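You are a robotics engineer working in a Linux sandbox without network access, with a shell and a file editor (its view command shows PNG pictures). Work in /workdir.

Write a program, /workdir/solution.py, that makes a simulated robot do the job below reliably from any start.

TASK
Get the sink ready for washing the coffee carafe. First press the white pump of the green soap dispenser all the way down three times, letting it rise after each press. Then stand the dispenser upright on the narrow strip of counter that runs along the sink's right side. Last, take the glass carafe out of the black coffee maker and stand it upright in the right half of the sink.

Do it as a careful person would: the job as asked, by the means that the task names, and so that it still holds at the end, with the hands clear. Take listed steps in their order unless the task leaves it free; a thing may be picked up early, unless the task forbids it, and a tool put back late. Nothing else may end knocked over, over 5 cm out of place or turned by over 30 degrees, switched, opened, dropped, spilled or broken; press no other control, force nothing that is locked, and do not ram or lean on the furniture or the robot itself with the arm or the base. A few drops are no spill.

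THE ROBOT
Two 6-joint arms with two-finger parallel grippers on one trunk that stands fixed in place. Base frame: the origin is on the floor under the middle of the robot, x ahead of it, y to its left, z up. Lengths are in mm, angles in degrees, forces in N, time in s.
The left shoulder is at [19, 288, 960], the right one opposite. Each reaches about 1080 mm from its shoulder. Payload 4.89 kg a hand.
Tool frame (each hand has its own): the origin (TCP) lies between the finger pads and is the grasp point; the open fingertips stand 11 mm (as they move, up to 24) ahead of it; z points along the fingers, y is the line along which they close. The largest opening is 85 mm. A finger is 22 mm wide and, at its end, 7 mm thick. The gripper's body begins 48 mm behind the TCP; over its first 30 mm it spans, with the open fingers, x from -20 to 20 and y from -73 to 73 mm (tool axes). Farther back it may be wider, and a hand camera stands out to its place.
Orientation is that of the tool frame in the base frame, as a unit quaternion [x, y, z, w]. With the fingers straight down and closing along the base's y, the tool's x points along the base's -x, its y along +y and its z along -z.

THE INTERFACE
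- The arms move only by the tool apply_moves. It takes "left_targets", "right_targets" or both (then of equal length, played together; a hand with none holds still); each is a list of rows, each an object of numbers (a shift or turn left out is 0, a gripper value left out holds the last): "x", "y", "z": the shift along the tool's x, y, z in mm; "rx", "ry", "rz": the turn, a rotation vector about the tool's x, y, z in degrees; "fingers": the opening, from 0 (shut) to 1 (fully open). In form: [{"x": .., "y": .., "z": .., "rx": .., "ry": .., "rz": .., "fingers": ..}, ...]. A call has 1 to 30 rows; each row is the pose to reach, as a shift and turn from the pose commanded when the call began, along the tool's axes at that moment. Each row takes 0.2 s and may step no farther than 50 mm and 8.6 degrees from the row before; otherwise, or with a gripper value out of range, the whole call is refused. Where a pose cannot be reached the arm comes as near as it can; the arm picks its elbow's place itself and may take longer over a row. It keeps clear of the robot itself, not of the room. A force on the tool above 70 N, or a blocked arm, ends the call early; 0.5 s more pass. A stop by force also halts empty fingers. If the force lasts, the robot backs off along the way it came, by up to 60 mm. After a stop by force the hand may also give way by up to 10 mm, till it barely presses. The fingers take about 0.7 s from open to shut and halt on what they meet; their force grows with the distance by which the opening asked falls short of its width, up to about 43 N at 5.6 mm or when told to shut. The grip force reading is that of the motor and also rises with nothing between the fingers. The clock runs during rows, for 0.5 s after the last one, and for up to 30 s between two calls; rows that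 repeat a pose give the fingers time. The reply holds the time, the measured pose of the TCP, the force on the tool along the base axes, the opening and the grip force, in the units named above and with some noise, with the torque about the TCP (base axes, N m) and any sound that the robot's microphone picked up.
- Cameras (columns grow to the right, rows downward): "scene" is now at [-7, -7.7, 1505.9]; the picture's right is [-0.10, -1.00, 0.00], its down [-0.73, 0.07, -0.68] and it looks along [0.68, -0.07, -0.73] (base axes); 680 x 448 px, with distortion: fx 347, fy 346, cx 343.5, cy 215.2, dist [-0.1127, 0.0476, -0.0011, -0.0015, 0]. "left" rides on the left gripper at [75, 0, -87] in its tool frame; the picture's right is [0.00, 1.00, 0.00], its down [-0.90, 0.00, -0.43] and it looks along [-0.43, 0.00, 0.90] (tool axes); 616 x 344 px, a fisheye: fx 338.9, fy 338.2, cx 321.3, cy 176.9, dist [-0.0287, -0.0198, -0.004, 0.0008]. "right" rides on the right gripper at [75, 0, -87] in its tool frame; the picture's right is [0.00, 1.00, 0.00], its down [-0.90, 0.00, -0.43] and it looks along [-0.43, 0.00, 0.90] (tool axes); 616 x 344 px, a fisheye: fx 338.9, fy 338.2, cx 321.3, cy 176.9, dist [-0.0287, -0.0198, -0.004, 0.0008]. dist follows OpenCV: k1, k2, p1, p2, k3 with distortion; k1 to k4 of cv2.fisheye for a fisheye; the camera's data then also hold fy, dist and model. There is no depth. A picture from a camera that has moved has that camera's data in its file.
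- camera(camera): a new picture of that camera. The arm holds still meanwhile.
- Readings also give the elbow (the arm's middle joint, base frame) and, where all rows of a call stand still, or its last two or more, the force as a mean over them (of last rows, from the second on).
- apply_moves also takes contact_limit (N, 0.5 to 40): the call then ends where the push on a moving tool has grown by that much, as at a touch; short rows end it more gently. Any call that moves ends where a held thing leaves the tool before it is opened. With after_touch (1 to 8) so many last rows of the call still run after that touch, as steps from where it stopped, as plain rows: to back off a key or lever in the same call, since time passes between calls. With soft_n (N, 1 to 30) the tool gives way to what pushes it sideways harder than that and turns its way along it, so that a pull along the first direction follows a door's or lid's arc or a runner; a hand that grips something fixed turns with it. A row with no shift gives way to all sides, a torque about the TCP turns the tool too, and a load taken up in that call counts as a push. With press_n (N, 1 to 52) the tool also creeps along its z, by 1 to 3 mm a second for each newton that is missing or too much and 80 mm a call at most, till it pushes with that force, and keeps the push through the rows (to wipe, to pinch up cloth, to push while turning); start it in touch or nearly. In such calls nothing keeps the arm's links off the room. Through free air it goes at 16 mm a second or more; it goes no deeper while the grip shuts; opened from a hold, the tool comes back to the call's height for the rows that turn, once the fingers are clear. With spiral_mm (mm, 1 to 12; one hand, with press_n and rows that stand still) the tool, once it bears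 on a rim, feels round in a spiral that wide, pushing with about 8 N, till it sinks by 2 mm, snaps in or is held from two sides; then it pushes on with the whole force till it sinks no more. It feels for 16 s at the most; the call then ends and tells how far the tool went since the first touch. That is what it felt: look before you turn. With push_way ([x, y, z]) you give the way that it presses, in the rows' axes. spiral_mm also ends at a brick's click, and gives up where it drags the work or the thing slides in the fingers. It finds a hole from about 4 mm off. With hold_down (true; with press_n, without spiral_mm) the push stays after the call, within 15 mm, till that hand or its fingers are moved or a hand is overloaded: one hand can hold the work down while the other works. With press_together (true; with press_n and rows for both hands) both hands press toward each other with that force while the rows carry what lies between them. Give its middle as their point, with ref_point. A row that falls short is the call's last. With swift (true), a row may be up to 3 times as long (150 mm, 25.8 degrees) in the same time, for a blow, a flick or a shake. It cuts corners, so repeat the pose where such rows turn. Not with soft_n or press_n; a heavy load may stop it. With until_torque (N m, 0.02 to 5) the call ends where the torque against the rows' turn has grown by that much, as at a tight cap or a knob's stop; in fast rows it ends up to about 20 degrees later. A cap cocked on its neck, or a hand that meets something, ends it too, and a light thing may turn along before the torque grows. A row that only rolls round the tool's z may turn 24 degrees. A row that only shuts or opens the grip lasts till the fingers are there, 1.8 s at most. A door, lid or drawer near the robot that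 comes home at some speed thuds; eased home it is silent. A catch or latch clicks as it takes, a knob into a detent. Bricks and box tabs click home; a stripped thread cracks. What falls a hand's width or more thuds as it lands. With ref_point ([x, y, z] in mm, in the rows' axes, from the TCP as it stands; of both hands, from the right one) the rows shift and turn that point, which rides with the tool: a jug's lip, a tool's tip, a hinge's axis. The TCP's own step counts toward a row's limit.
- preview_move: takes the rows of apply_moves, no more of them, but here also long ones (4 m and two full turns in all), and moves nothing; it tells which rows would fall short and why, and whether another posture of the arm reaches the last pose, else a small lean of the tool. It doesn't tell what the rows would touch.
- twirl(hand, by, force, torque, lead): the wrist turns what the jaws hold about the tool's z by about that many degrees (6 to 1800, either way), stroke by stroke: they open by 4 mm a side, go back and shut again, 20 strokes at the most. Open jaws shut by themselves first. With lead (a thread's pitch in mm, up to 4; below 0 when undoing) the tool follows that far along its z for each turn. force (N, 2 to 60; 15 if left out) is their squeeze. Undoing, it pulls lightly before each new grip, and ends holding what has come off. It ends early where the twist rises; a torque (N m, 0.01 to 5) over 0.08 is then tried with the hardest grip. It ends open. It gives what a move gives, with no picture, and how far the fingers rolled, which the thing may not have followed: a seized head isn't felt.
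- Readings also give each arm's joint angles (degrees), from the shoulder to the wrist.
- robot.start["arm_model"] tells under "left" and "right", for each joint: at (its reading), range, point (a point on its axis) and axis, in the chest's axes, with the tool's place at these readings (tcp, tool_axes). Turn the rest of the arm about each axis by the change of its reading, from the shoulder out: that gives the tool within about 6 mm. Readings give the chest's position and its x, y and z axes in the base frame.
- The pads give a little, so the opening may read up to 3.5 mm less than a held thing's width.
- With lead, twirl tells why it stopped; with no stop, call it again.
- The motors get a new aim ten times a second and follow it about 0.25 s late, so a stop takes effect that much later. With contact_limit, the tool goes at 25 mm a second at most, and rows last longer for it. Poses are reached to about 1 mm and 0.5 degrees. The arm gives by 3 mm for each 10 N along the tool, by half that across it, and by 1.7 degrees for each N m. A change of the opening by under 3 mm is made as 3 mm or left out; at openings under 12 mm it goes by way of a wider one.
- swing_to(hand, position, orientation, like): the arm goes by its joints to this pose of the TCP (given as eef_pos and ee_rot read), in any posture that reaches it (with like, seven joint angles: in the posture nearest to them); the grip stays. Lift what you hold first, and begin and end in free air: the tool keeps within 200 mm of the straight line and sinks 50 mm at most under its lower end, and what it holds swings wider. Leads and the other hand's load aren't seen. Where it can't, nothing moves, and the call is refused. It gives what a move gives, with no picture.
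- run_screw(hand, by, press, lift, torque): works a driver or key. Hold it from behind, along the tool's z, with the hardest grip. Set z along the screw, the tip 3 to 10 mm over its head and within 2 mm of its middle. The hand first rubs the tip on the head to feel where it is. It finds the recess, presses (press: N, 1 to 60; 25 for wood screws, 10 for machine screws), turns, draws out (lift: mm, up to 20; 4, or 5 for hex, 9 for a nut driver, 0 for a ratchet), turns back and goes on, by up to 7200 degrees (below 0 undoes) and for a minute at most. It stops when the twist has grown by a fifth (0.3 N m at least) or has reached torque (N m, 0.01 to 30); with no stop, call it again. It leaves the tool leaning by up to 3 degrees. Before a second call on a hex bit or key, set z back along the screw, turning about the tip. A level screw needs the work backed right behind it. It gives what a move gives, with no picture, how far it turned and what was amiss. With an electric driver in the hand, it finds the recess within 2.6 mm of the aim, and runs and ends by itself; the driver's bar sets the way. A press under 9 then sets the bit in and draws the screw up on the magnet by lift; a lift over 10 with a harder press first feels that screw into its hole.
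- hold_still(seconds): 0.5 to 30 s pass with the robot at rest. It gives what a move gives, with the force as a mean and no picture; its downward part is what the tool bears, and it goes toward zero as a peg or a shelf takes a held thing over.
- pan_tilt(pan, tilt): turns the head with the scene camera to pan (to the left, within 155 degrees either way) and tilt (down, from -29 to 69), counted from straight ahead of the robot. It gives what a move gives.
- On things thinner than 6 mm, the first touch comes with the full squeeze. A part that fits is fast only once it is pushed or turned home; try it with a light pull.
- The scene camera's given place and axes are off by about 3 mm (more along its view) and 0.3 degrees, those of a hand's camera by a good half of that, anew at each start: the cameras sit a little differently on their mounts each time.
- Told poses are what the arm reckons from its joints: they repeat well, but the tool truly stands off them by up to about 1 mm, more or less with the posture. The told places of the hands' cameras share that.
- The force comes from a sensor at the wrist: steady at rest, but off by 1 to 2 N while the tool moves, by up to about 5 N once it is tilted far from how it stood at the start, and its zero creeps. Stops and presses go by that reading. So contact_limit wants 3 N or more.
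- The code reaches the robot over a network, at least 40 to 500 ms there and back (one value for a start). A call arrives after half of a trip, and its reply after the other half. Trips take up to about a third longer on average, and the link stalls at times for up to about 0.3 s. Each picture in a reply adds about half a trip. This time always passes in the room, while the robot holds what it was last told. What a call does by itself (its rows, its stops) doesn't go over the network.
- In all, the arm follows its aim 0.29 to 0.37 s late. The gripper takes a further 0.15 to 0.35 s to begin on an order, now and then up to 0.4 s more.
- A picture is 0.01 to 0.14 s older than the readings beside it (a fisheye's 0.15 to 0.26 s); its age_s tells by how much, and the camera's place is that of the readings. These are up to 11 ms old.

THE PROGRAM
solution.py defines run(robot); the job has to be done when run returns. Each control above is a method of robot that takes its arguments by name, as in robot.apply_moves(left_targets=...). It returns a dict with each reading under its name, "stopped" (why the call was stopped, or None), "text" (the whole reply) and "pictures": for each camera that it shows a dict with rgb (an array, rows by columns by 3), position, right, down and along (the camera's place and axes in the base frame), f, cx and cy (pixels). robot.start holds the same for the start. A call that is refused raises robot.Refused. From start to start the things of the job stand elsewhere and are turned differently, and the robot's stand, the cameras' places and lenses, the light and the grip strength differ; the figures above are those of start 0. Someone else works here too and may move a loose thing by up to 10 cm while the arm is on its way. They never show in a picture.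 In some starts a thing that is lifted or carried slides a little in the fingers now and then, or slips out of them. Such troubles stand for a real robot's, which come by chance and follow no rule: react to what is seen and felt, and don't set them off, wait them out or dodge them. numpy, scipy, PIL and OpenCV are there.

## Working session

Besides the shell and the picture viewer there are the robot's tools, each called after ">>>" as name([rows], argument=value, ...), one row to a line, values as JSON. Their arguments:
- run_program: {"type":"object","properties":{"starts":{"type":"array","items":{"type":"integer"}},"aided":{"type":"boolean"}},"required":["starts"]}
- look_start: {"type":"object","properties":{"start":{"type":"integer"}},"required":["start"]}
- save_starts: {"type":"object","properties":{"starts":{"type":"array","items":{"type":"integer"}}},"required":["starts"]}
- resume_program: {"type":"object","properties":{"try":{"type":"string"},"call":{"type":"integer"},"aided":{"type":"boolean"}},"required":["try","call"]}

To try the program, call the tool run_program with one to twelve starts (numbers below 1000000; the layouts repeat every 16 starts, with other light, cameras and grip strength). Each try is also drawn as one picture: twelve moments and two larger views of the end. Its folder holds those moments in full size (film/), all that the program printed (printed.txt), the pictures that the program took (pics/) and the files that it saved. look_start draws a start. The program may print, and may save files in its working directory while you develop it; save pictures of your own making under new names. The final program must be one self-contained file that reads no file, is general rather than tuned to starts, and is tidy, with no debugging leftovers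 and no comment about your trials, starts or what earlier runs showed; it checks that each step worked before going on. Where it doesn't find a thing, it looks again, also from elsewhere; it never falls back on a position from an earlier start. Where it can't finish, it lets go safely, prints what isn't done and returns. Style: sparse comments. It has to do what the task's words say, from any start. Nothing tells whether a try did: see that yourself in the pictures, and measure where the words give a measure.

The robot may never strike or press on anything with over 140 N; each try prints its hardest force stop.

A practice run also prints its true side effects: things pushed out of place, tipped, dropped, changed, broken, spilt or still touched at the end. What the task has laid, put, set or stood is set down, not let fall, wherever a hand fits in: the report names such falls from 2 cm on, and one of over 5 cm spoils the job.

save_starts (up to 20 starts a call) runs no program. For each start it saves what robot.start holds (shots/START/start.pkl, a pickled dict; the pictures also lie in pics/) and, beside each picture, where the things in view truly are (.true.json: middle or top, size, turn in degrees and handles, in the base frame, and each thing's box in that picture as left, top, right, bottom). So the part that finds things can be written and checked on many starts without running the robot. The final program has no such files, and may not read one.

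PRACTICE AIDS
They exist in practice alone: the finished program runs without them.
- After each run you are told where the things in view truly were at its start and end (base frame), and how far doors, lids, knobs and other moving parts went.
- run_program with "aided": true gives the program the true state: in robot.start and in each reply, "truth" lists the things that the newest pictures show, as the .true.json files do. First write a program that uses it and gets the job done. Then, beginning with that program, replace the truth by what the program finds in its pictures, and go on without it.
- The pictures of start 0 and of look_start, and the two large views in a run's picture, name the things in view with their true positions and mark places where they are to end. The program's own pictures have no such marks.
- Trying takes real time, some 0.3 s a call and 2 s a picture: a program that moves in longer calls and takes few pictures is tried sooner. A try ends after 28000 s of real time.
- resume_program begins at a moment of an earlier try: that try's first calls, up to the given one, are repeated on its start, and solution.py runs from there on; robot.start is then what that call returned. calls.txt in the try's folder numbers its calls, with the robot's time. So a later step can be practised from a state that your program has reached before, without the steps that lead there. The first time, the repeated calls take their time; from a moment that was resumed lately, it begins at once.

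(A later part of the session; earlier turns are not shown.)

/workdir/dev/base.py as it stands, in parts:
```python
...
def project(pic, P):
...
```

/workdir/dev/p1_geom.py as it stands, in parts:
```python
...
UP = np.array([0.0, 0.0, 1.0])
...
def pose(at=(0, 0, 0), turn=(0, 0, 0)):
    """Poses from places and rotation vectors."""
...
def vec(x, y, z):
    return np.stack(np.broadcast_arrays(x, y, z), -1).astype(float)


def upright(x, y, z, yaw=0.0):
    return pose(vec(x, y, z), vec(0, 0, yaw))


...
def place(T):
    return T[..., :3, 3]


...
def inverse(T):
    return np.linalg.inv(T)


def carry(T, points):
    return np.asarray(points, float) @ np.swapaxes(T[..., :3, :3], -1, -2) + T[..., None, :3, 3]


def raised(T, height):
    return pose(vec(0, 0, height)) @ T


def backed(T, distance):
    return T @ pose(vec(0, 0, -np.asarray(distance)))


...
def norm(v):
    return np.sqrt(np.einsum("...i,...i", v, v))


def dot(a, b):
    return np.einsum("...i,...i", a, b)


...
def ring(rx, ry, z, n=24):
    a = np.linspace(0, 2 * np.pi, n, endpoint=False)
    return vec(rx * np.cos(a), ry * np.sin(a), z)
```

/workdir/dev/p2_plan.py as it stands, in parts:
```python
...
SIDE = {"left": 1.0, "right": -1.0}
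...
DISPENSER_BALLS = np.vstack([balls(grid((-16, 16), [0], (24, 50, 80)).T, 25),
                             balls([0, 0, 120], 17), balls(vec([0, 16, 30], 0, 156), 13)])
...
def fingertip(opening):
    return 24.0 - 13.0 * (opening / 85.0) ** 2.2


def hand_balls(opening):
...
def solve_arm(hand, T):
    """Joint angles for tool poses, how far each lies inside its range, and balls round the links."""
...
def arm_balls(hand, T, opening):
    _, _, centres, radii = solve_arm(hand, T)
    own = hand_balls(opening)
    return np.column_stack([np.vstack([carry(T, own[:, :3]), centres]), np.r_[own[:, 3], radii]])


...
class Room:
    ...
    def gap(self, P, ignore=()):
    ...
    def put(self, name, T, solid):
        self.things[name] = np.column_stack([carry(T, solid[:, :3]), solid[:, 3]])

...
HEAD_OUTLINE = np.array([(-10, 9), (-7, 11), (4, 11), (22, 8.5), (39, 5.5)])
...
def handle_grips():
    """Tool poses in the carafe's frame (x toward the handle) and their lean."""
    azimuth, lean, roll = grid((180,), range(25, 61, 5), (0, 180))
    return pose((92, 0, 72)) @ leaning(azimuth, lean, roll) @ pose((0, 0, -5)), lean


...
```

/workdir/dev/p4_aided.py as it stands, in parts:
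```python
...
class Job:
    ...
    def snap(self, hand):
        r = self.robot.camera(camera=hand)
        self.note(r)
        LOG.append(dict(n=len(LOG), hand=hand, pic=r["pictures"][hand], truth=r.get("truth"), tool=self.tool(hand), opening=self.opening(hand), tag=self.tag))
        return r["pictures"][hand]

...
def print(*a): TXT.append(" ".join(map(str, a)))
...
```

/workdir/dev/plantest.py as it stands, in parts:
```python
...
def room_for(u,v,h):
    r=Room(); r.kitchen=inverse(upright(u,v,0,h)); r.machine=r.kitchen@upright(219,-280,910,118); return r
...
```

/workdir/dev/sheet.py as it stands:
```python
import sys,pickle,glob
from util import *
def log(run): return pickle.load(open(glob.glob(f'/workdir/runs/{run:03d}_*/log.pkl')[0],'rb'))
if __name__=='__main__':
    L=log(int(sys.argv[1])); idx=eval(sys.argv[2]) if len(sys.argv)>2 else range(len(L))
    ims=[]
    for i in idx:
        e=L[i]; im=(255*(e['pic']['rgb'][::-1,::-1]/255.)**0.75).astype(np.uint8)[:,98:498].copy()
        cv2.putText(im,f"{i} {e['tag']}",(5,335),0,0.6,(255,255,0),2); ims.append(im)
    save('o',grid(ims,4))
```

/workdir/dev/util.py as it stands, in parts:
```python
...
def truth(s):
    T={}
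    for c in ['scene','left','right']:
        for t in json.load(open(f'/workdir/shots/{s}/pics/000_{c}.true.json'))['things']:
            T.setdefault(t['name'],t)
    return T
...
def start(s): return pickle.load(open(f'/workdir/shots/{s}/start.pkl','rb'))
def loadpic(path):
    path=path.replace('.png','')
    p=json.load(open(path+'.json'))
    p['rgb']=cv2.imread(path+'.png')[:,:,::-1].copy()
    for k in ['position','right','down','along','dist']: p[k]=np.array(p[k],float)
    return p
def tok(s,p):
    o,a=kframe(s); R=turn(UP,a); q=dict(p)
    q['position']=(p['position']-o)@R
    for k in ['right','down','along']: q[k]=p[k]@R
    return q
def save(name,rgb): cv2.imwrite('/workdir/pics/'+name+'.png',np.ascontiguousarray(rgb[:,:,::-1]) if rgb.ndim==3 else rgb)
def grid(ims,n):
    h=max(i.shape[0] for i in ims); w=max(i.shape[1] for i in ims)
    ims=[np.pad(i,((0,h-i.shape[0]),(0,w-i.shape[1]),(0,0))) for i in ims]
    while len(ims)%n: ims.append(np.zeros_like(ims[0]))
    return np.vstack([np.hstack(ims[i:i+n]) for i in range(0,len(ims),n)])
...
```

```bash
cd /workdir/runs; cat 006_start11/log.txt | cut -c1-150 | grep -v "^lifted\|^carried\|^over\|^low\|^out"; for s in 13 0 1 3 5 7 14; do echo == $s; grep -h "lean\|TROUBLE\|short\|text\|left the\|place merit" 006_start$s/log.txt | cut -c1-120; grep held 006_start$s/log.txt | awk '{printf "%s|", $0}' | sed -E 's/ +held [0-9.]+ [0-9]+ rel//g; s/ z [0-9.]+ open ([0-9.]+) F [^|]*/ o\1/g; s/ +/ /g; s/tilt /t/g'; echo; grep "  dispenser" 006_start$s/log.txt | uniq | head -3; done
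```

```text
   dispenser [964.0, -22.0, 828.0] 145.0 0 -0.0
press lean 35.0 merit 30.0
   dispenser [964.0, -22.0, 828.0] 145.0 0 -0.0
   dispenser [964.0, -22.0, 828.0] 145.0 0 -0.0
  press [ 0.1 -0.2 -9.8] [-0.2 -0.3 10. ] 8.6
  press [  0.3   0.1 -11. ] [-0.9 -1.3 10.7] 9.6
  press [ -0.3  -0.1 -12.3] [ 1.9 -1.5 12.1] 10.9
  press [ -0.   -0.3 -13.4] [-0.  -0.3 13.4] 12.0
  press [ -0.1   0.  -14.5] [-0.2 -1.1 15.2] 13.0
   dispenser [964.0, -22.0, 828.0] 145.0 0 0.0
  press [ -0.1   0.5 -13. ] [-0.7  0.3 13.6] 11.7
  press [ -0.1   0.4 -13.9] [-0.9  0.4 14.6] 12.7
   dispenser [964.0, -22.0, 828.0] 145.0 0 -0.0
  press [ -0.1  -0.1 -13.3] [-0.7  0.1 13.6] 12.1
  press [ -0.   -0.2 -14.4] [-0.6  0.1 14.9] 13.0
   dispenser [964.0, -22.0, 828.0] 145.0 0 -0.0
grasp lean 35.0 merit 30.0 fit 4.0
   dispenser [964.0, -22.0, 828.0] 145.0 0 -0.0
   dispenser [964.0, -22.0, 828.0] 145.0 0 -0.0
      held 62.1 3 rel [38.6  0.7 61. ] tilt 0 z 760.0 open 30.8 F [-0.2 -0.  -0.6]
   dispenser [964.0, -22.0, 829.0] 145.0 0 -0.0
      held 64.1 6 rel [38.7  0.7 60.8] tilt 0 z 785.0 open 30.8 F [-0.4 -0.2 -3.8]
   dispenser [964.0, -22.0, 854.0] 145.0 0 -0.0
place merit 40.0
      held 70.4 25 rel [39.6  0.5 61.7] tilt 1 z 933.0 open 30.4 F [ 0.1 -0.1 -3.4]
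      held 71.7 3 rel [39.6  0.2 61.6] tilt 1 z 933.0 open 30.4 F [-0.1 -0.2 -3.4]
   dispenser [828.0, -175.0, 1002.0] 148.0 1 -0.0
   stop stopped in row 12 (left hand): the force on the tool changed by as much as was asked; the commanded 
      held 74.8 14 rel [40.1  0.1 61. ] tilt 1 z 910.0 open 30.4 F [-0.2 -0.2 -3.1]
down t 74.8 F [-0.2 -0.2 -3.1] M [-0.03, -0.1, 0.0] open 30.4 28.1
   dz [ 0.  -0.8  1.1]
      held 76.7 3 rel [40.4  1.5 61.9] tilt 0 z 910.0 open 64.0 F [-0.3 -0.1 -1.3]
      held 78.8 7 rel [ 40.5   0.9 132.3] tilt 0 z 910.0 open 64.0 F [ 0.1 -0.1 -1.2]
   dispenser [828.0, -174.0, 978.0] 148.0 0 -0.0
   carafe [716.0, -454.0, 997.0] 138.0 0 [[665.0, -408.0, 1004.0]]
carafe lean 40.0 0 merit 20.64478302001953 -6.733074231043428 120.0 225.0 160.0
   carafe [716.0, -454.0, 997.0] 138.0 0 [[665.0, -408.0, 1004.0]]
   carafe [716.0, -454.0, 997.0] 138.0 0 [[665.0, -408.0, 1004.0]]
      held 91.6 3 rel [-41.1  -0.   62.6] tilt 0 z 942.0 open 14.0 F [-0.1 -0.2 -0.8]
   carafe [716.0, -454.0, 997.0] 138.0 0 [[665.0, -409.0, 1004.0]]
      held 93.5 5 rel [-41.2  -0.   62.5] tilt 0 z 946.0 open 14.0 F [-0.4 -0.5 -3.4]
   carafe [716.0, -454.0, 1002.0] 138.0 0 [[665.0, -408.0, 1010.0]]
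      held 100.3 15 rel [-41.3  -0.7  62.2] tilt 0 z 948.0 open 14.0 F [-0.  -0.6 -3.3]
   carafe [615.0, -364.0, 1004.0] 138.0 0 [[564.0, -318.0, 1011.0]]
      held 105.2 17 rel [-41.2  -0.1  62.6] tilt 0 z 976.0 open 14.0 F [-0.9 -0.5 -3. ]
      held 109.5 16 rel [-41.1  -0.4  62.7] tilt 0 z 944.0 open 14.0 F [-1.  -0.2 -2.4]
      held 110.8 3 rel [-41.3  -0.5  61.8] tilt 0 z 944.0 open 14.0 F [-0.7 -0.1 -3. ]
   carafe [1008.0, -21.0, 1000.0] 115.0 0 [[979.0, 41.0, 1006.0]]
      held 114.0 12 rel [-41.6  -0.1  63. ] tilt 0 z 779.0 open 14.0 F [-0.5 -0.  -2.7]
   carafe [1008.0, -22.0, 834.0] 115.0 0 [[979.0, 40.0, 841.0]]
   stop stopped in row 11 (left hand): the force on the tool changed by as much as was asked; the commanded 
      held 116.9 13 rel [-40.9   0.3  62.8] tilt 0 z 760.0 open 14.0 F [-0.1  0.1 -1.5]
down t 116.9 F [-0.1  0.1 -1.5] M [0.1, 0.03, 0.0] open 14.0 27.9
   dz [-0.4  0.5  0.6]
      held 118.6 3 rel [-40.9   0.2  63. ] tilt 0 z 760.0 open 45.2 F [-0.3 -0.2 -0.5]
      held 120.5 6 rel [-31.6   5.6  99.3] tilt 0 z 760.0 open 45.2 F [ 19.  -29.9 -13.5]
   carafe [1008.0, -21.0, 815.0] 115.0 0 [[979.0, 41.0, 822.0]]
   stop stopped in row 4 (left hand): the force on the tool passed its limit at 70 N (the readings are from 
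   text ['stops so far: 1, the hardest at 70 N']
   short 149.81005231931377 26.419579541571263
   carafe [1008.0, -21.0, 815.0] 115.0 0 [[979.0, 41.0, 822.0]]
== 13
TROUBLE no way

== 0
press lean 20.0 merit 30.0
grasp lean 40.0 merit 30.0 fit 3.725604221251867
place merit 40.0
carafe lean 45.0 0 merit 29.879440307617188 27.339000277623565 120.0 225.0 140.0
 [38.3 0.1 61.6] t0 o30.4| [37.9 -0.5 62.6] t0 o30.4| [37.6 0.3 62.2] t0 o30.4| [38.1 -0. 62.2] t0 o30.4| [38. 0.6 62.2] t0 o30.4| [38.6 0.6 62.9] t0 o64.0| [ 38.3 0.8 132.9] t0 o64.0| [-36.1 0.1 66. ] t0 o14.1| [-36.8 0.7 65.9] t0 o14.1| [-36.8 0.5 65.8] t0 o14.1| [-36.4 0.5 66. ] t0 o14.1| [-36.5 0.1 65.8] t0 o14.1| [-36.4 0.1 65.8] t0 o14.1| [-36.2 0.4 66.4] t0 o14.1| [-36.8 -0. 65.7] t0 o14.1| [-36. -0.5 66.4] t0 o44.8| [-36.1 -0.4 115.8] t0 o44.8|
   dispenser [941.0, 96.0, 828.0] 78.0 0 -0.0
   dispenser [941.0, 96.0, 829.0] 78.0 0 0.5
   dispenser [941.0, 96.0, 829.0] 78.0 0 1.0
== 1
press lean 20.0 merit 30.0
grasp lean 25.0 merit 30.0 fit 3.9999999999999982
place merit 40.0
carafe lean 35.0 0 merit 11.348434448242188 18.401940704211675 120.0 200.0 150.0
 [30. 0.1 65.6] t0 o30.7| [30.6 0.1 66.1] t0 o30.7| [29.5 0. 65.9] t0 o30.7| [29.9 -0. 66.7] t0 o30.7| [30.3 -0.1 65.5] t0 o30.7| [30.7 -0. 66.4] t0 o64.5| [ 30.8 -0.1 136.8] t0 o64.5| [-46.2 -0.1 57.9] t0 o13.9| [-45.7 -0.4 57.5] t0 o13.9| [-46.2 0.2 56.9] t1 o13.9| [-45.8 -0.3 58. ] t0 o13.9| [-46.2 -0.1 57.7] t0 o13.9| [-46.2 -0.2 57.7] t0 o13.9| [-45.3 0.3 57.4] t1 o13.9| [-45.5 -0.7 57.1] t0 o13.9| [-45.1 -0.8 58.3] t0 o45.3| [-45.1 -0.7 108.1] t0 o45.3|
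   dispenser [940.0, 81.0, 828.0] -152.0 0 -0.0
   dispenser [940.0, 81.0, 829.0] -152.0 0 1.3
   dispenser [941.0, 82.0, 829.0] -152.0 0 1.9
== 3
press lean 10.0 merit 30.0
grasp lean 5.0 merit 30.0 fit 4.000000000000002
place merit 40.0
carafe lean 45.0 0 merit 29.45630645751953 28.038002217297628 90.0 225.0 130.0
 [ 6.4 0.3 71. ] t0 o30.8| [ 5.9 0.1 70.8] t0 o30.8| [ 6.1 0.1 70.9] t0 o30.8| [ 6.1 0.1 70.9] t0 o30.8| [ 6.2 -0. 70.3] t0 o30.8| [ 6.3 -0.2 71.4] t0 o64.2| [ 6.2 0.3 141. ] t0 o64.2| [-36.6 0.7 65.5] t0 o14.1| [-37.3 0.6 65.7] t0 o14.1| [-37.3 0.8 64.8] t0 o14.1| [-36.2 2.1 65.8] t0 o14.1| [-35.5 4.8 66.7] t2 o13.7| [-35.2 4. 66.2] t2 o13.7| [-35. 4.4 66. ] t2 o13.7| [-35.5 4.5 66.8] t1 o13.7| [-34. 3.9 67.1] t0 o45.2| [-33.7 4.1 117. ] t0 o45.2|
   dispenser [683.0, 736.0, 828.0] 172.0 0 -0.0
   dispenser [684.0, 736.0, 828.0] 172.0 0 -0.0
   dispenser [683.0, 736.0, 828.0] 172.0 0 -0.0
== 5
press lean 0.0 merit 30.0
grasp lean 10.0 merit 30.0 fit 4.000000000000002
place merit 40.0
carafe lean 45.0 0 merit 29.45630645751953 28.038002217297628 90.0 225.0 130.0
 [-11.3 -0.6 71.1] t0 o31.0| [-11.1 -0.6 70.2] t0 o31.0| [-11.2 -0.3 71. ] t0 o31.0| [-11.1 -0.4 71.1] t0 o31.0| [-11. -0.6 70.4] t0 o31.0| [-11.1 -0.4 71.4] t0 o64.4| [-10.7 0.1 141. ] t0 o64.4| [-37.8 -0.3 65.3] t0 o14.0| [-37.1 -0.8 64.8] t1 o14.0| [-37.1 -0.4 66. ] t0 o14.0| [-27.6 0.1 70.7] t8 o13.7| [-22.2 0.1 73.2] t13 o13.7| [-22.3 0.1 73.1] t13 o13.7| [-24.9 -0.3 72.5] t10 o13.7| [-36.7 0. 65.6] t0 o14.0| [-37.7 0.8 65.1] t0 o45.4| [-37.1 0.5 114.9] t0 o45.4|
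   dispenser [563.0, 704.0, 828.0] -39.0 0 -0.0
   dispenser [564.0, 704.0, 828.0] -39.0 0 -0.0
   dispenser [563.0, 704.0, 828.0] -39.0 0 -0.0
== 7
press lean 35.0 merit 30.0
grasp lean 45.0 merit 30.0 fit 3.5723714547154604
place merit 40.0
carafe lean 45.0 0 merit 29.45630645751953 28.038002217297628 90.0 225.0 130.0
 [40.4 1.1 60.7] t1 o30.3| [40.8 1.2 60.7] t1 o30.3| [41.7 0. 62. ] t1 o30.0| [41.8 0.1 62. ] t1 o30.0| [42.7 -0.3 61.3] t1 o30.0| [43.7 -1.2 61.7] t0 o63.6| [ 42.8 -1.5 131.8] t0 o63.6| [-36.2 -0.2 66.1] t0 o14.1| [-36.8 -0.3 66.2] t0 o14.1| [-36.4 -0. 66.1] t0 o13.5| [-32. 0.6 67.3] t3 o13.5| [-32.4 0.4 66.9] t3 o13.5| [-32.2 0.5 67. ] t3 o13.5| [-24.6 0.2 70.8] t9 o13.5| [-35.5 -0.8 65.3] t0 o13.5| [-36.1 -0.4 64.8] t0 o45.3| [-35.7 -0.6 114.5] t0 o45.3|
   dispenser [757.0, 750.0, 828.0] 145.0 0 -0.0
   dispenser [757.0, 750.0, 828.0] 145.0 0 0.2
   dispenser [757.0, 750.0, 828.0] 145.0 0 -0.0
== 14
press lean 30.0 merit 29.04393020957491
grasp lean 30.0 merit 30.0 fit 4.0
place merit 40.0
carafe lean 35.0 0 merit 11.963150024414062 6.602115862608995 120.0 250.0 210.0
 [35.8 -0.1 62.7] t1 o30.8| [35.5 0.3 63. ] t1 o30.8| [35.5 -0.5 63.3] t1 o30.8| [35.5 -0.6 63.3] t1 o30.8| [36.2 -0.1 63.2] t1 o30.8| [37. 0.7 63.7] t0 o64.3| [ 36.8 0.7 133.7] t0 o64.3| [-46.9 -0.1 58.9] t0 o13.9| [-46.3 0.5 58.2] t0 o13.9| [-46.8 0.3 58.6] t0 o13.9| [-47.2 0.2 57.6] t0 o13.9| [-47.2 0.3 57.7] t0 o13.9| [-47. 0.2 58.9] t0 o13.9| [-47.4 0.2 57.8] t0 o13.9| [-46.9 0.2 58.7] t0 o45.1| [-46.6 0.2 108.3] t0 o45.1|
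   dispenser [1022.0, 139.0, 828.0] -29.0 0 -0.0
   dispenser [1022.0, 139.0, 828.0] -30.0 0 -0.0
   dispenser [1021.0, 139.0, 829.0] -30.0 1 -0.0
```

```bash
cd /workdir/runs; head -22 006_start1/log.txt | cut -c1-100; tail -8 006_start11/calls.txt; ls 006_start11/film; cd ../dev; cat > dbg.py <<'E'
from plantest import *
r=room_for(-630,-465,45); H,hl=handle_grips(); g=H[(hl==40)][0]
S=r.kitchen@upright(120,225,760,160); r.put('d',r.kitchen@upright(80,-3,910,13),DISPENSER_BALLS)
for n,T in [('at',S@g),('back35',backed(S@g,35)),('back50',backed(S@g,50)),('up90',raised(S@g,90)),('up180',raised(S@g,180))]:
    B=arm_balls('left',T,45); gap=r.gap(B[:,:3])-B[:,3]; o=gap.argsort()[:3]
    print(n,[(int(i),round(gap[i]),carry(inverse(r.kitchen),B[i:i+1,:3])[0]) for i in o],solve_arm('left',T)[:2])
print(len(hand_balls(45)))
E
python3 dbg.py
```

```text
   dispenser [940.0, 81.0, 828.0] -152.0 0 -0.0
press lean 20.0 merit 30.0
   dispenser [940.0, 81.0, 828.0] -152.0 0 -0.0
   dispenser [940.0, 81.0, 828.0] -152.0 0 -0.0
  press [-0.2 -0.6 -9.7] [-0.5  0.1 10.5] 9.5
  press [ -0.3  -0.5 -11. ] [-0.6 -1.1 11.7] 10.6
  press [ -0.3  -0.7 -12. ] [-0.7  0.2 12.7] 11.7
  press [ -0.2  -0.5 -13.1] [-1.2 -1.1 14.1] 12.9
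  press [ -0.2  -0.7 -13.3] [-1.3  0.2 17.3] 13.0
   dispenser [940.0, 81.0, 829.0] -152.0 0 1.3
  press [ -0.1   0.2 -13.3] [-2.6 -1.2 14.8] 13.0
  press [ -0.4   0.3 -13.4] [-1.  -1.4 18. ] 13.0
   dispenser [941.0, 82.0, 829.0] -152.0 0 1.9
  press [  0.3  -0.4 -13.2] [-0.7  0.8 13.7] 13.0
  press [  0.3  -0.4 -13.2] [-0.8  0.9 16.9] 13.0
   dispenser [941.0, 81.0, 828.0] -152.0 0 -0.0
grasp lean 25.0 merit 30.0 fit 3.9999999999999982
   dispenser [941.0, 81.0, 828.0] -152.0 0 -0.0
   dispenser [941.0, 81.0, 828.0] -152.0 0 -0.0
      held 76.8 3 rel [30.   0.1 65.6] tilt 0 z 760.0 open 30.7 F [-1.4 -0.5  0.3]
   dispenser [941.0, 81.0, 829.0] -152.0 0 -0.0
      held 79.7 6 rel [30.6  0.1 66.1] tilt 0 z 785.0 open 30.7 F [-1.3 -0.1 -2.6]
68 114.0 s apply_moves
69 114.1 s camera
70 116.9 s apply_moves
71 118.6 s apply_moves
72 120.5 s apply_moves
73 120.6 s camera
74 122.5 s apply_moves
75 122.5 s camera
00_0s.png
01_8s.png
02_13s.png
03_25s.png
04_37s.png
05_48s.png
06_55s.png
07_70s.png
08_82s.png
09_100s.png
10_109s.png
11_123s.png
at [(22, 19, array([-202.,  243.,  973.])), (18, 20, array([-88., 301., 860.])), (25, 29, array([-212.,  285.,  981.]))] (array([  7.,  72.,  33., 130.,  57., -51.]), np.float64(27.366042167721503))
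back35 [(18, 3, array([-109.,  308.,  886.])), (21, 23, array([-100.,  305.,  915.])), (12, 42, array([-63., 292., 955.]))] (array([  5.,  67.,  40., 130.,  56., -53.]), np.float64(33.58341640569825))
back50 [(18, -4, array([-118.,  312.,  898.])), (21, 17, array([-109.,  309.,  926.])), (12, 41, array([-72., 295., 966.]))] (array([  5.,  65.,  42., 130.,  56., -53.]), np.float64(34.12606213519395))
up90 [(18, 40, array([-88., 301., 950.])), (21, 74, array([-79., 298., 978.])), (12, 99, array([ -42.,  284., 1018.]))] (array([  7.,  68.,  29., 121.,  57., -51.]), np.float64(23.453706624235043))
up180 [(2, 112, array([  25.,  296., 1038.])), (18, 115, array([ -88.,  301., 1040.])), (1, 117, array([  34.,  285., 1023.]))] (array([  7.,  67.,  17., 108.,  57., -51.]), np.float64(11.263117761970921))
22
```

View /workdir/runs/006_start11/film.png

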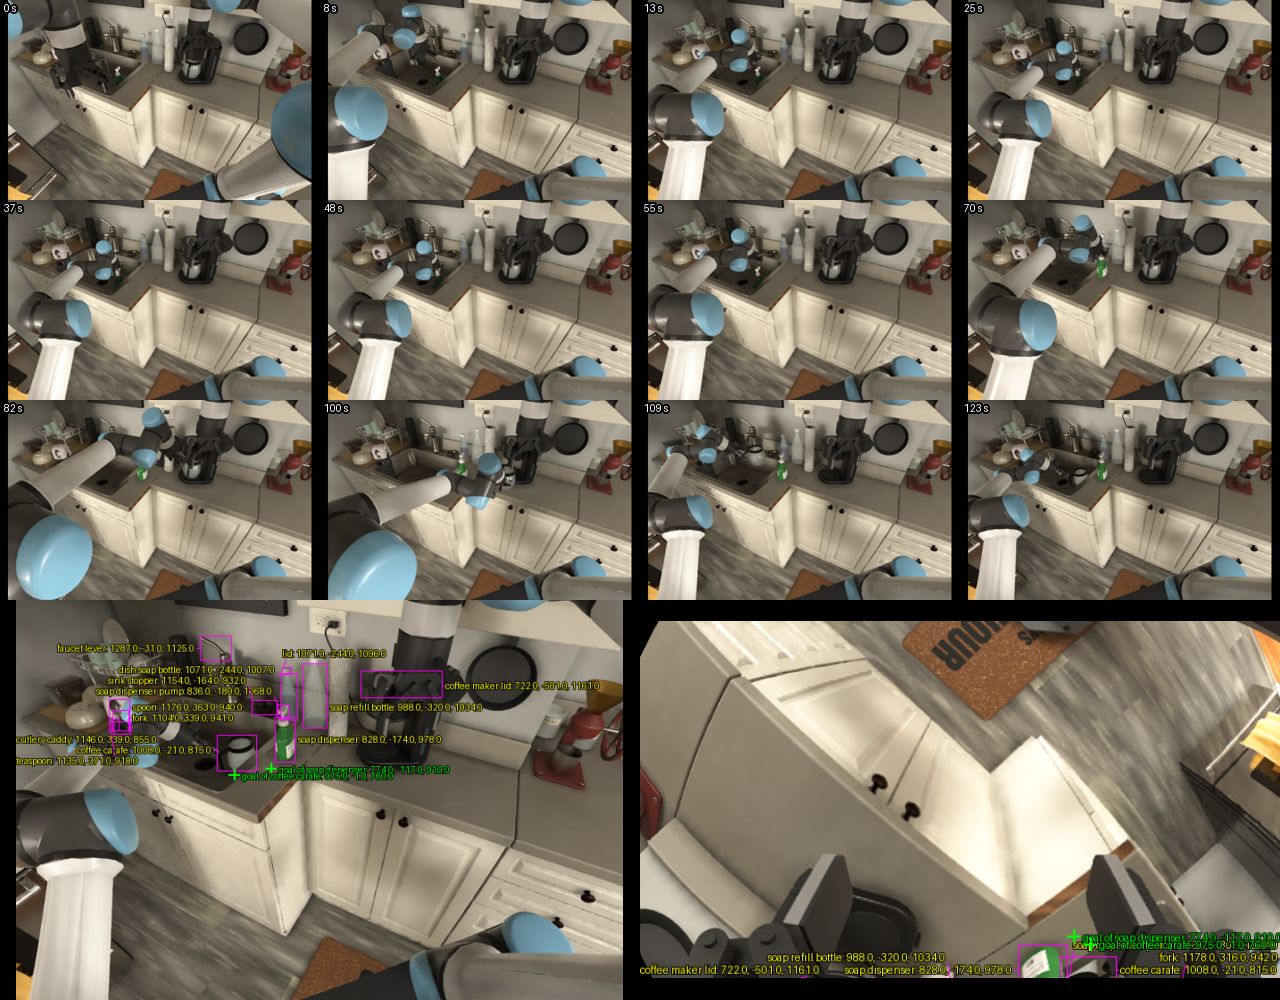

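```bash
cd /workdir/dev
python3 - <<'E'
from util import *
X,Y=np.array([1.,0,0]),np.array([0,1.,0])
pics=[tok(s,start(s)['pictures']['scene']) for s in range(16)]
def med(o,ax,ay,xr,yr,sc):
    xs=np.arange(xr[0],xr[1],1/sc); ys=np.arange(yr[1],yr[0],-1/sc)
    A,B=np.meshgrid(xs,ys); st=[]
    for p in pics:
        uv=project(p,np.asarray(o)+A[...,None]*ax+B[...,None]*ay).astype(np.float32)
        im=p['rgb'].astype(np.float32); im*=110/np.median(im)
        st.append(cv2.remap(im,uv[...,0],uv[...,1],cv2.INTER_LINEAR,borderValue=(np.nan,)*3))
    im=np.clip(np.nan_to_num(np.nanmedian(st,0)),0,255).astype(np.uint8)
    for x in range(int(np.ceil(xr[0]/50))*50,xr[1],50):
        for y in range(int(np.ceil(yr[0]/50))*50,yr[1],50):
            c=(int((x-xr[0])*sc),int((yr[1]-y)*sc)); cv2.circle(im,c,1,(255,0,0),-1)
            if x%100==0 and y-50<yr[0]: cv2.putText(im,str(x),(c[0],im.shape[0]-3),0,0.35,(0,0,255))
            if y%100==0 and x-50<xr[0]: cv2.putText(im,str(y),(0,c[1]),0,0.35,(0,0,255))
    return im
import warnings; warnings.simplefilter('ignore')
a=med([0,0,910],-Y,X,(-800,900),(-250,450),0.85)
b=med([-172,0,0],-Y,UP,(-700,150),(0,950),0.55)
c=med([0,-80,0],X,UP,(-250,150),(0,950),0.55)
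d=med([55,0,0],-Y,UP,(0,1200),(0,950),0.55)
save('o',grid([a,np.hstack([b,c,d])],1))
E
```

```text
(no output)
```

View /workdir/pics/o.png

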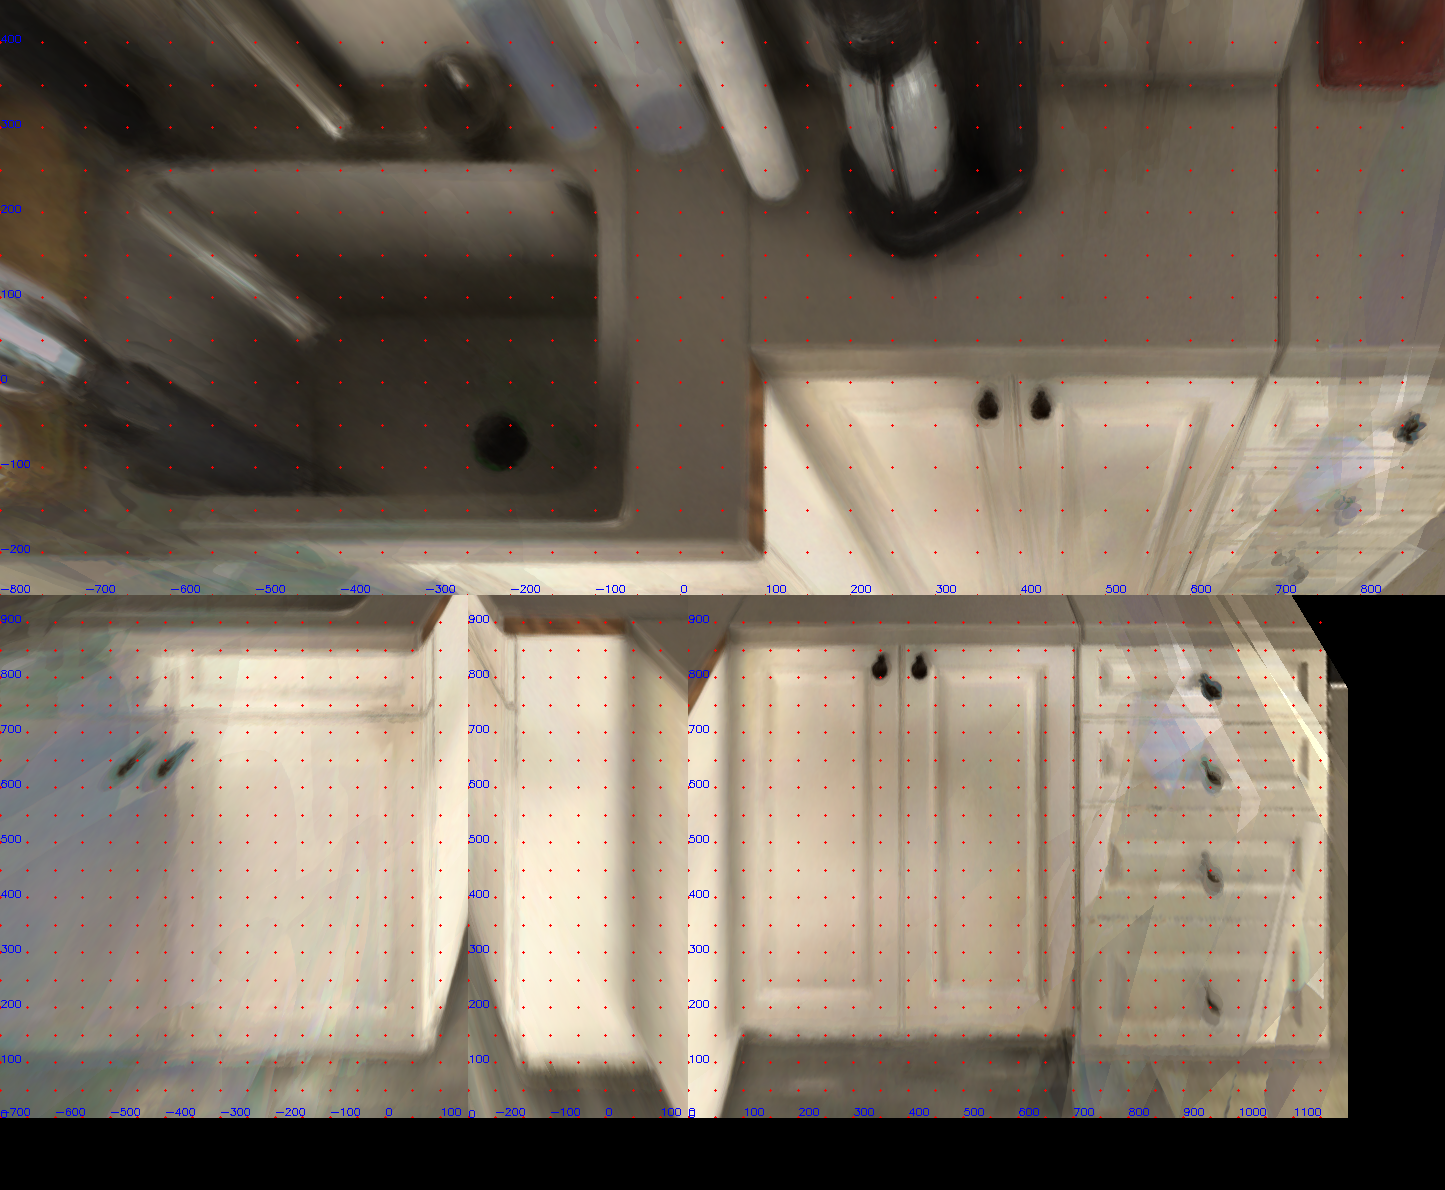

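```bash
cd /workdir/dev; cat > p3_see.py <<'E'

# ---------------------------------------------------------------- seeing

LIGHT, GREEN = 0, 1


class View:
    """A picture with its camera, its lightness and greenness, and what the robot hides in it."""

    def __init__(self, picture):
        self.picture = picture
        self.position = np.asarray(picture["position"], float)
        self.axes = np.array([picture[k] for k in ("right", "down", "along")], float)
        rgb = cv2.GaussianBlur(picture["rgb"].astype(np.float32), (0, 0), 0.6)
        r, g, b = np.moveaxis(rgb, -1, 0)
        self.layers = [np.log(rgb.mean(-1) + 15), 3 * (g - (r + b) / 2) / (r + g + b + 30)]
        self.hidden = np.zeros(rgb.shape[:2], np.uint8)
        self.slopes = {}

    def project(self, P):
        x, y, z = np.moveaxis((P - self.position) @ self.axes.T, -1, 0)
        k = self.picture["dist"]
        if self.picture["model"] == "fisheye":
            r = np.hypot(x, y) + 1e-9
            t = np.arctan2(r, z)
            s = t * t
            gain = t * (1 + s * (k[0] + s * (k[1] + s * (k[2] + s * k[3])))) / r
            x, y, ahead = x * gain, y * gain, t < 1.2
        else:
            x, y = x / np.maximum(z, 1), y / np.maximum(z, 1)
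            s = x * x + y * y
            gain = 1 + s * (k[0] + s * (k[1] + s * k[4]))
            x, y = (x * gain + 2 * k[2] * x * y + k[3] * (s + 2 * x * x),
                    y * gain + 2 * k[3] * x * y + k[2] * (s + 2 * y * y))
            ahead = (z > 1) & (s < 2.6)
        pixels = np.stack([self.picture["f"] * x + self.picture["cx"],
                           self.picture["fy"] * y + self.picture["cy"]], -1)
        return np.where(ahead[..., None], pixels, -1e3)

    def hide_hull(self, P):
        pixels = self.project(P)
        pixels = pixels[pixels[:, 0] > -1e3]
        if len(pixels) > 2:
            cv2.fillConvexPoly(self.hidden, cv2.convexHull(pixels.astype(np.int32)), 1)

    def hide_fingers(self, tool, opening):
        y, tip = opening / 2 - 1, fingertip(opening)
        for x, ys, zs in ((12, (y, y + 10), (tip - 38, tip + 1)), (12, (y, y + 16), (tip - 38, tip - 18)),
                          (20, (y, y + 34), (-60, tip - 36))):
            for side in (1, -1):
                self.hide_hull(carry(tool, grid((-x, x), ys, zs).T * [1, side, 1]))

    def hide_balls(self, solid):
        across = ring(1, 1, 0, 10) @ self.axes
        for ball in solid:
            self.hide_hull(ball[:3] + ball[3] * across)

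    def read(self, image, pixels):
        flat = pixels.reshape(-1, 2).astype(np.float32)
        rows = np.resize(flat, (-(-len(flat) // 512), 512, 2))
        values = cv2.remap(image, rows, None, cv2.INTER_LINEAR)
        return values.reshape(-1, *image.shape[2:])[:len(flat)].reshape(pixels.shape[:-1] + image.shape[2:])

    def shows(self, pixels):
        free = (1 - self.hidden).astype(np.float32)
        free[:2], free[-2:], free[:, :2], free[:, -2:] = 0, 0, 0, 0
        return self.read(free, pixels) > 0.9

    def step(self, pixels, normals, layer, blur):
        """How much the given layers rise across an edge with these normals."""
        if blur not in self.slopes:
            smooth = [cv2.GaussianBlur(image, (0, 0), blur) for image in self.layers]
            slopes = np.dstack([cv2.Sobel(image, -1, dx, 1 - dx) for image in smooth for dx in (1, 0)])
            self.slopes[blur] = slopes * np.float32(np.hypot(blur, 1.2) * 2.5 / 8)
        slope = self.read(self.slopes[blur], pixels)
        slope = np.where((layer == LIGHT)[..., None], slope[..., :2], slope[..., 2:])
        rise = dot(slope, normals)
        return rise * rise ** 2 / (dot(slope, slope) + 1e-6)

    def edges(self, P, along):
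        """Pixels of edge points, and normals toward the edges' left."""
        pixels = self.project(P)
        d = self.project(P + along) - pixels
        return pixels, d[..., ::-1] * [1, -1] / (norm(d)[..., None] + 1e-9)


class Lines:
    """Straight edges, each lighter on its left."""

    def __init__(self, lines, spacing):
        ends = np.array(lines, float)
        counts = (norm(ends[:, 1] - ends[:, 0]) / spacing).astype(int)
        self.points = np.vstack([np.linspace(a, b, n) for (a, b), n in zip(ends, counts)])
        along = np.repeat(ends[:, 1] - ends[:, 0], counts, 0)
        self.along = along / norm(along)[:, None]

    def outline(self, T, view):
        return self.points, self.along, np.full(len(self.points), LIGHT)


class Shape:
    """Convex parts as (corners, layer, sign of the part against its ground, parts that cover its rim)."""

    def __init__(self, spacing, lowest=-1.0, **parts):
        self.spacing, self.lowest, self.parts = spacing, lowest, parts

    def outline(self, T, view):
        pixels = {name: view.project(carry(T, part[0])).astype(np.float32) for name, part in self.parts.items()}
        hulls = {name: cv2.convexHull(p, returnPoints=False)[:, 0] for name, p in pixels.items()}
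        found = [(np.zeros((0, 3)), np.zeros((0, 3)), np.zeros(0, int))]
        for name, (corners, layer, sign, covers) in self.parts.items():
            if not sign or len(hulls[name]) < 3:
                continue
            loop = corners[np.r_[hulls[name], hulls[name][0]]]
            sides = np.diff(loop, axis=0)
            marks = np.r_[0, np.cumsum(norm(sides))]
            at = np.arange(self.spacing / 2, marks[-1], self.spacing)
            i = np.searchsorted(marks, at) - 1
            along = sides[i] / norm(sides[i])[:, None]
            P = loop[i] + along * (at - marks[i])[:, None]
            keep, seen = P[:, 2] > self.lowest, view.project(carry(T, P))
            for other in covers:
                hull = pixels[other][hulls[other]]
                keep &= np.array([cv2.pointPolygonTest(hull, tuple(p), True) < -2 for p in seen])
            found.append((P[keep], -sign * along[keep], np.full(keep.sum(), layer)))
        return tuple(np.concatenate(column) for column in zip(*found))


def lathe(*profile):
    return np.vstack([ring(*level) for level in profile])


def slab(outline, *heights):
    x, y = np.transpose(outline)
    return np.vstack([vec(x, side * y, z) for side in (1, -1) for z in heights])


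KITCHEN = Lines([((-187, -70, 882), (-187, 800, 882)), ((30, -80, 880), (-180, -80, 880)),
                 ((40, -1100, 876), (40, -110, 876)), ((210, 95, 912), (-100, 95, 912)),
                 ((-133, 150, 912), (-133, 520, 912)), ((257, 150, 912), (257, 580, 912)),
                 ((-172, 400, 112), (-172, -70, 112)), ((-150, -80, 88), (50, -80, 88)),
                 ((55, -130, 135), (55, -680, 135))], 20)

DISPENSER = Shape(
    3, 62,
    head=(slab(HEAD_OUTLINE, 165, 156), LIGHT, 1, ("stem", "collar")),
    stem=(lathe((4, 4, 156), (7, 7, 132)), LIGHT, 0, ()),
    collar=(lathe((15, 15, 114), (15, 15, 130), (13, 13, 132)), LIGHT, 1, ("head", "stem")),
    body=(lathe((36, 23, 0), (39, 25, 10), (39, 25, 70), (36, 23, 88), (28, 19, 102), (15, 14, 114)),
          GREEN, 1, ("head", "stem", "collar")))

GLASS = lathe((38, 38, 0), (48, 48, 16), (54, 54, 38), (53, 53, 55), (45, 45, 95))
BAND = lathe((46.5, 46.5, 95), (46.5, 46.5, 111))
CARAFE = Shape(
    4,
    bar=(lathe((6.5, 6.5, 28), (6.5, 6.5, 92)) + [92, 0, 0], LIGHT, -1, ("bridge",)),
    bridge=(np.vstack([ring(6.5, 6.5, 0, 12)[:, [2, 0, 1]] + [x, 0, z] for x, z in ((46, 104), (82, 100), (92, 92))]),
            LIGHT, -1, ("bar", "band")),
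    band=(BAND, LIGHT, -1, ("bar", "bridge")),
    glass=(GLASS, LIGHT, 1, ("bar", "bridge", "band")))

MACHINE_PLAN = np.array([(77, 20), (60, 55), (20, 75), (-90, 75), (-130, 55), (-141, 20)])
MACHINE = Shape(
    10,
    top=(slab(MACHINE_PLAN, 255, 243), LIGHT, -1, ("basket", "column")),
    basket=(lathe((66, 66, 165), (68, 68, 243)), LIGHT, -1, ("top", "column", "band")),
    column=(slab([(-62, 72), *MACHINE_PLAN[3:]], 10, 243), LIGHT, -1, ("top", "basket", "base", "glass", "band")),
    base=(slab(MACHINE_PLAN, 0, 28), LIGHT, -1, ("column", "glass")),
    band=(BAND + [0, 0, 32], LIGHT, 0, ()),
    glass=(GLASS + [0, 0, 32], LIGHT, 1, ("band", "basket")))


def likeness(view, outline, poses, blur):
    """How well the picture's edges bear out an outline at each of the poses."""
    P, along, layer = outline
    if not len(P):
        return np.zeros(len(poses))
    pixels, normals = view.edges(carry(poses, P), along @ np.swapaxes(poses[:, :3, :3], 1, 2))
    seen = view.shows(pixels)
    rise = np.tanh(view.step(pixels, normals, layer, blur) / 0.3)
    return (rise * seen).sum(1) / np.maximum(seen.sum(1), 0.6 * len(P))


def matches(view, outline, T, reach):
    """For the outline's points in view: the nearest edge's offset in pixels, and its strength."""
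    P, along, layer = outline
    pixels, normals = view.edges(carry(T, P), along @ T[:3, :3].T)
    seen = view.shows(pixels) if len(P) else np.zeros(0, bool)
    if not seen.any():
        return P[seen], normals[seen], np.zeros(0), np.zeros(0)
    P, pixels, normals, layer = P[seen], pixels[seen], normals[seen], layer[seen]
    offsets = np.arange(-reach, reach + 0.1, 0.25)
    rise = view.step(pixels[:, None] + normals[:, None] * offsets[:, None], normals[:, None], layer[:, None], 0.7)
    peak = np.zeros(rise.shape, bool)
    peak[:, 1:-1] = (rise[:, 1:-1] >= rise[:, :-2]) & (rise[:, 1:-1] > rise[:, 2:])
    rise = np.where(peak, np.maximum(rise, 0), 0)
    best = (np.sqrt(rise) * np.exp(-0.5 * (offsets / reach) ** 2)).argmax(1)
    return P, normals, offsets[best], np.tanh((rise[np.arange(len(P)), best] / 0.16) ** 2)


STANDING = (30, 30, 0, 0, 0, 20)


def refine(model, views, T, loose=STANDING, reaches=(8, 5, 4, 3, 2.5, 2.5), pivot=(0, 0, 0)):
    """Fits a pose to the edges; loose tells how far it may shift and turn about the pivot,
    in its own axes. Gives the pose and the share of the outline that was found."""
    loose, change = np.array(loose, float), np.zeros(6)
    free = np.flatnonzero(loose)
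    centre = pose(pivot)

    def moved(c):
        return T @ centre @ pose(c[..., :3], c[..., 3:]) @ inverse(centre)

    for reach in reaches:
        now, nudged = moved(change), moved(change + 0.1 * np.eye(6)[free])
        slopes, offsets, strengths = [], [], []
        for view in views:
            P, normals, offset, strength = matches(view, model.outline(now, view), now, reach)
            shift = view.project(carry(nudged, P)) - view.project(carry(now, P))
            slopes.append(dot(shift, normals).T / 0.1)
            offsets.append(offset)
            strengths.append(strength)
        J, offset, strength = np.vstack(slopes), np.concatenate(offsets), np.concatenate(strengths)
        if len(offset) < 12:
            return T, 0.0
        prior, step = 4 / loose[free] ** 2, np.zeros(len(free))
        for _ in range(5):
            weight = strength / (1 + ((offset - J @ step) / (0.4 * reach)) ** 2)
            step = np.linalg.solve(J.T * weight @ J + np.diag(prior), J.T * weight @ offset - prior * change[free])
        change[free] += step
    return moved(change), float(np.mean(strength * (np.abs(offset - J @ step) < 1.5)))


def search(model, views, groups, blur, tries=8, apart_by=(25, 25), loose=STANDING):
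    """The best fit from groups of trial poses; the poses of a group look much alike."""
    poses = np.concatenate(groups)
    scores = np.concatenate([sum(likeness(view, model.outline(group[len(group) // 2], view), group, blur)
                                 for view in views) for group in groups])
    fits = []
    for _ in range(tries):
        first = poses[scores.argmax()]
        fits.append(refine(model, views, first, loose, reaches=(3 * blur, 2 * blur, 4, 3, 2.5)))
        near = norm(place(poses) - place(first)) < apart_by[0]
        alike = np.einsum("nij,ij->n", poses[:, :3, :3], first[:3, :3]) > 1 + 2 * np.cos(np.radians(apart_by[1]))
        scores[near & alike] = -np.inf
    return refine(model, views, max(fits, key=lambda fit: fit[1])[0], loose, reaches=(3, 2.5, 2.5))

E
cat > dev.py <<'E'
import json,pickle,glob,time,os,sys
exec(''.join(open('/workdir/dev/'+f).read() for f in ('p1_geom.py','p2_plan.py','p3_see.py')))
from util import truth,start,save,loadpic
from util import grid as sheet
np.set_printoptions(precision=1,suppress=True,linewidth=200)
def ktrue(s):
    t=truth(s%16)['sink counter']; return upright(*t['top'][:2],0,t['yaw']+90)
def logs(pat):
    for f in sorted(glob.glob(f'/workdir/runs/{pat}/log.pkl')):
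        s=int(f.split('_start')[1].split('/')[0])
        for e in pickle.load(open(f,'rb')):
            e['s']=s; e['run']=f.split('/')[-2]; yield e
def hview(e):
    v=View(e['pic'])
    if e.get('tool') is not None: v.hide_fingers(e['tool'],e['opening'])
    return v
def tpose(e,name):
    for t in e['truth'] or []:
        if t['name']==name:
            if name=='soap dispenser': return upright(*t['centre'][:2],t['foot_top_z'][0],t['yaw']+180),t['tilt']
            return upright(*t['centre'][:2],t['foot_top_z'][0],t['yaw'])@pose((-23.5,0,0)),t['tilt']
    return None,None
def draw(model,view,T,k=2,crop=None,flip=True):
    im=cv2.resize((255*(view.picture['rgb']/255.)**0.7).astype(np.uint8),None,fx=k,fy=k,interpolation=cv2.INTER_CUBIC)
    h=cv2.resize(view.hidden,None,fx=k,fy=k,interpolation=0)>0; im[h,2]=im[h,2]//2+100
    P,n,off,st=matches(view,model.outline(T,view),T,2.5)
    uv=view.project(carry(T,P))
    for p,o,s in zip(uv,off,st):
        cv2.circle(im,tuple(int(round(x)) for x in (p+.5)*k-.5),1,(0,255,255) if s>.5 and abs(o)<1.5 else (255,0,0),-1)
    if crop and len(uv):
        c=((uv.min(0)+uv.max(0))/2*k).astype(int); x=np.clip(c[0]-crop[0]//2,0,im.shape[1]-crop[0]); y=np.clip(c[1]-crop[1]//2,0,im.shape[0]-crop[1])
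        im=im[y:y+crop[1],x:x+crop[0]]
    return (im[::-1,::-1] if flip and view.picture['model']=='fisheye' else im).copy()
def tool_of(st,h): return pose(st[h+'_eef_pos'],Rotation.from_quat(st[h+'_ee_rot']).as_rotvec(degrees=True))
def startviews(s):
    st=start(s); vs={k:View(p) for k,p in st['pictures'].items()}
    for h in SIDE:
        vs['scene'].hide_balls(arm_balls(h,tool_of(st,h),85)); vs[h].hide_fingers(tool_of(st,h),85)
    return vs
E
python3 - <<'E'
from dev import *
E=list(logs('006_*'))
pick=lambda s,tag:[e for e in E if e['s']==s and e['tag']==tag][0]
ims=[]
for s,tag in [(0,'survey'),(1,'prepress'),(7,'pregrasp'),(14,'held')]:
    e=pick(s,tag); ims.append(draw(DISPENSER,hview(e),tpose(e,'soap dispenser')[0],2,(360,520)))
for s,tag in [(0,'cview'),(1,'cpre'),(11,'cheld')]:
    e=pick(s,tag); ims.append(draw(CARAFE,hview(e),tpose(e,'coffee carafe')[0],2 if tag=='cview' else 2,(360,520)))
ims.append(draw(MACHINE,startviews(15)['scene'],ktrue(15)@upright(219,-280,910,118),3,(360,520)))
a=sheet(ims,4)
b=np.hstack([draw(KITCHEN,startviews(s)['scene'],ktrue(s),1) for s in (7,15)])
save('o',sheet([a,b],1)[:1490])
E
```

```text
(no output)
```

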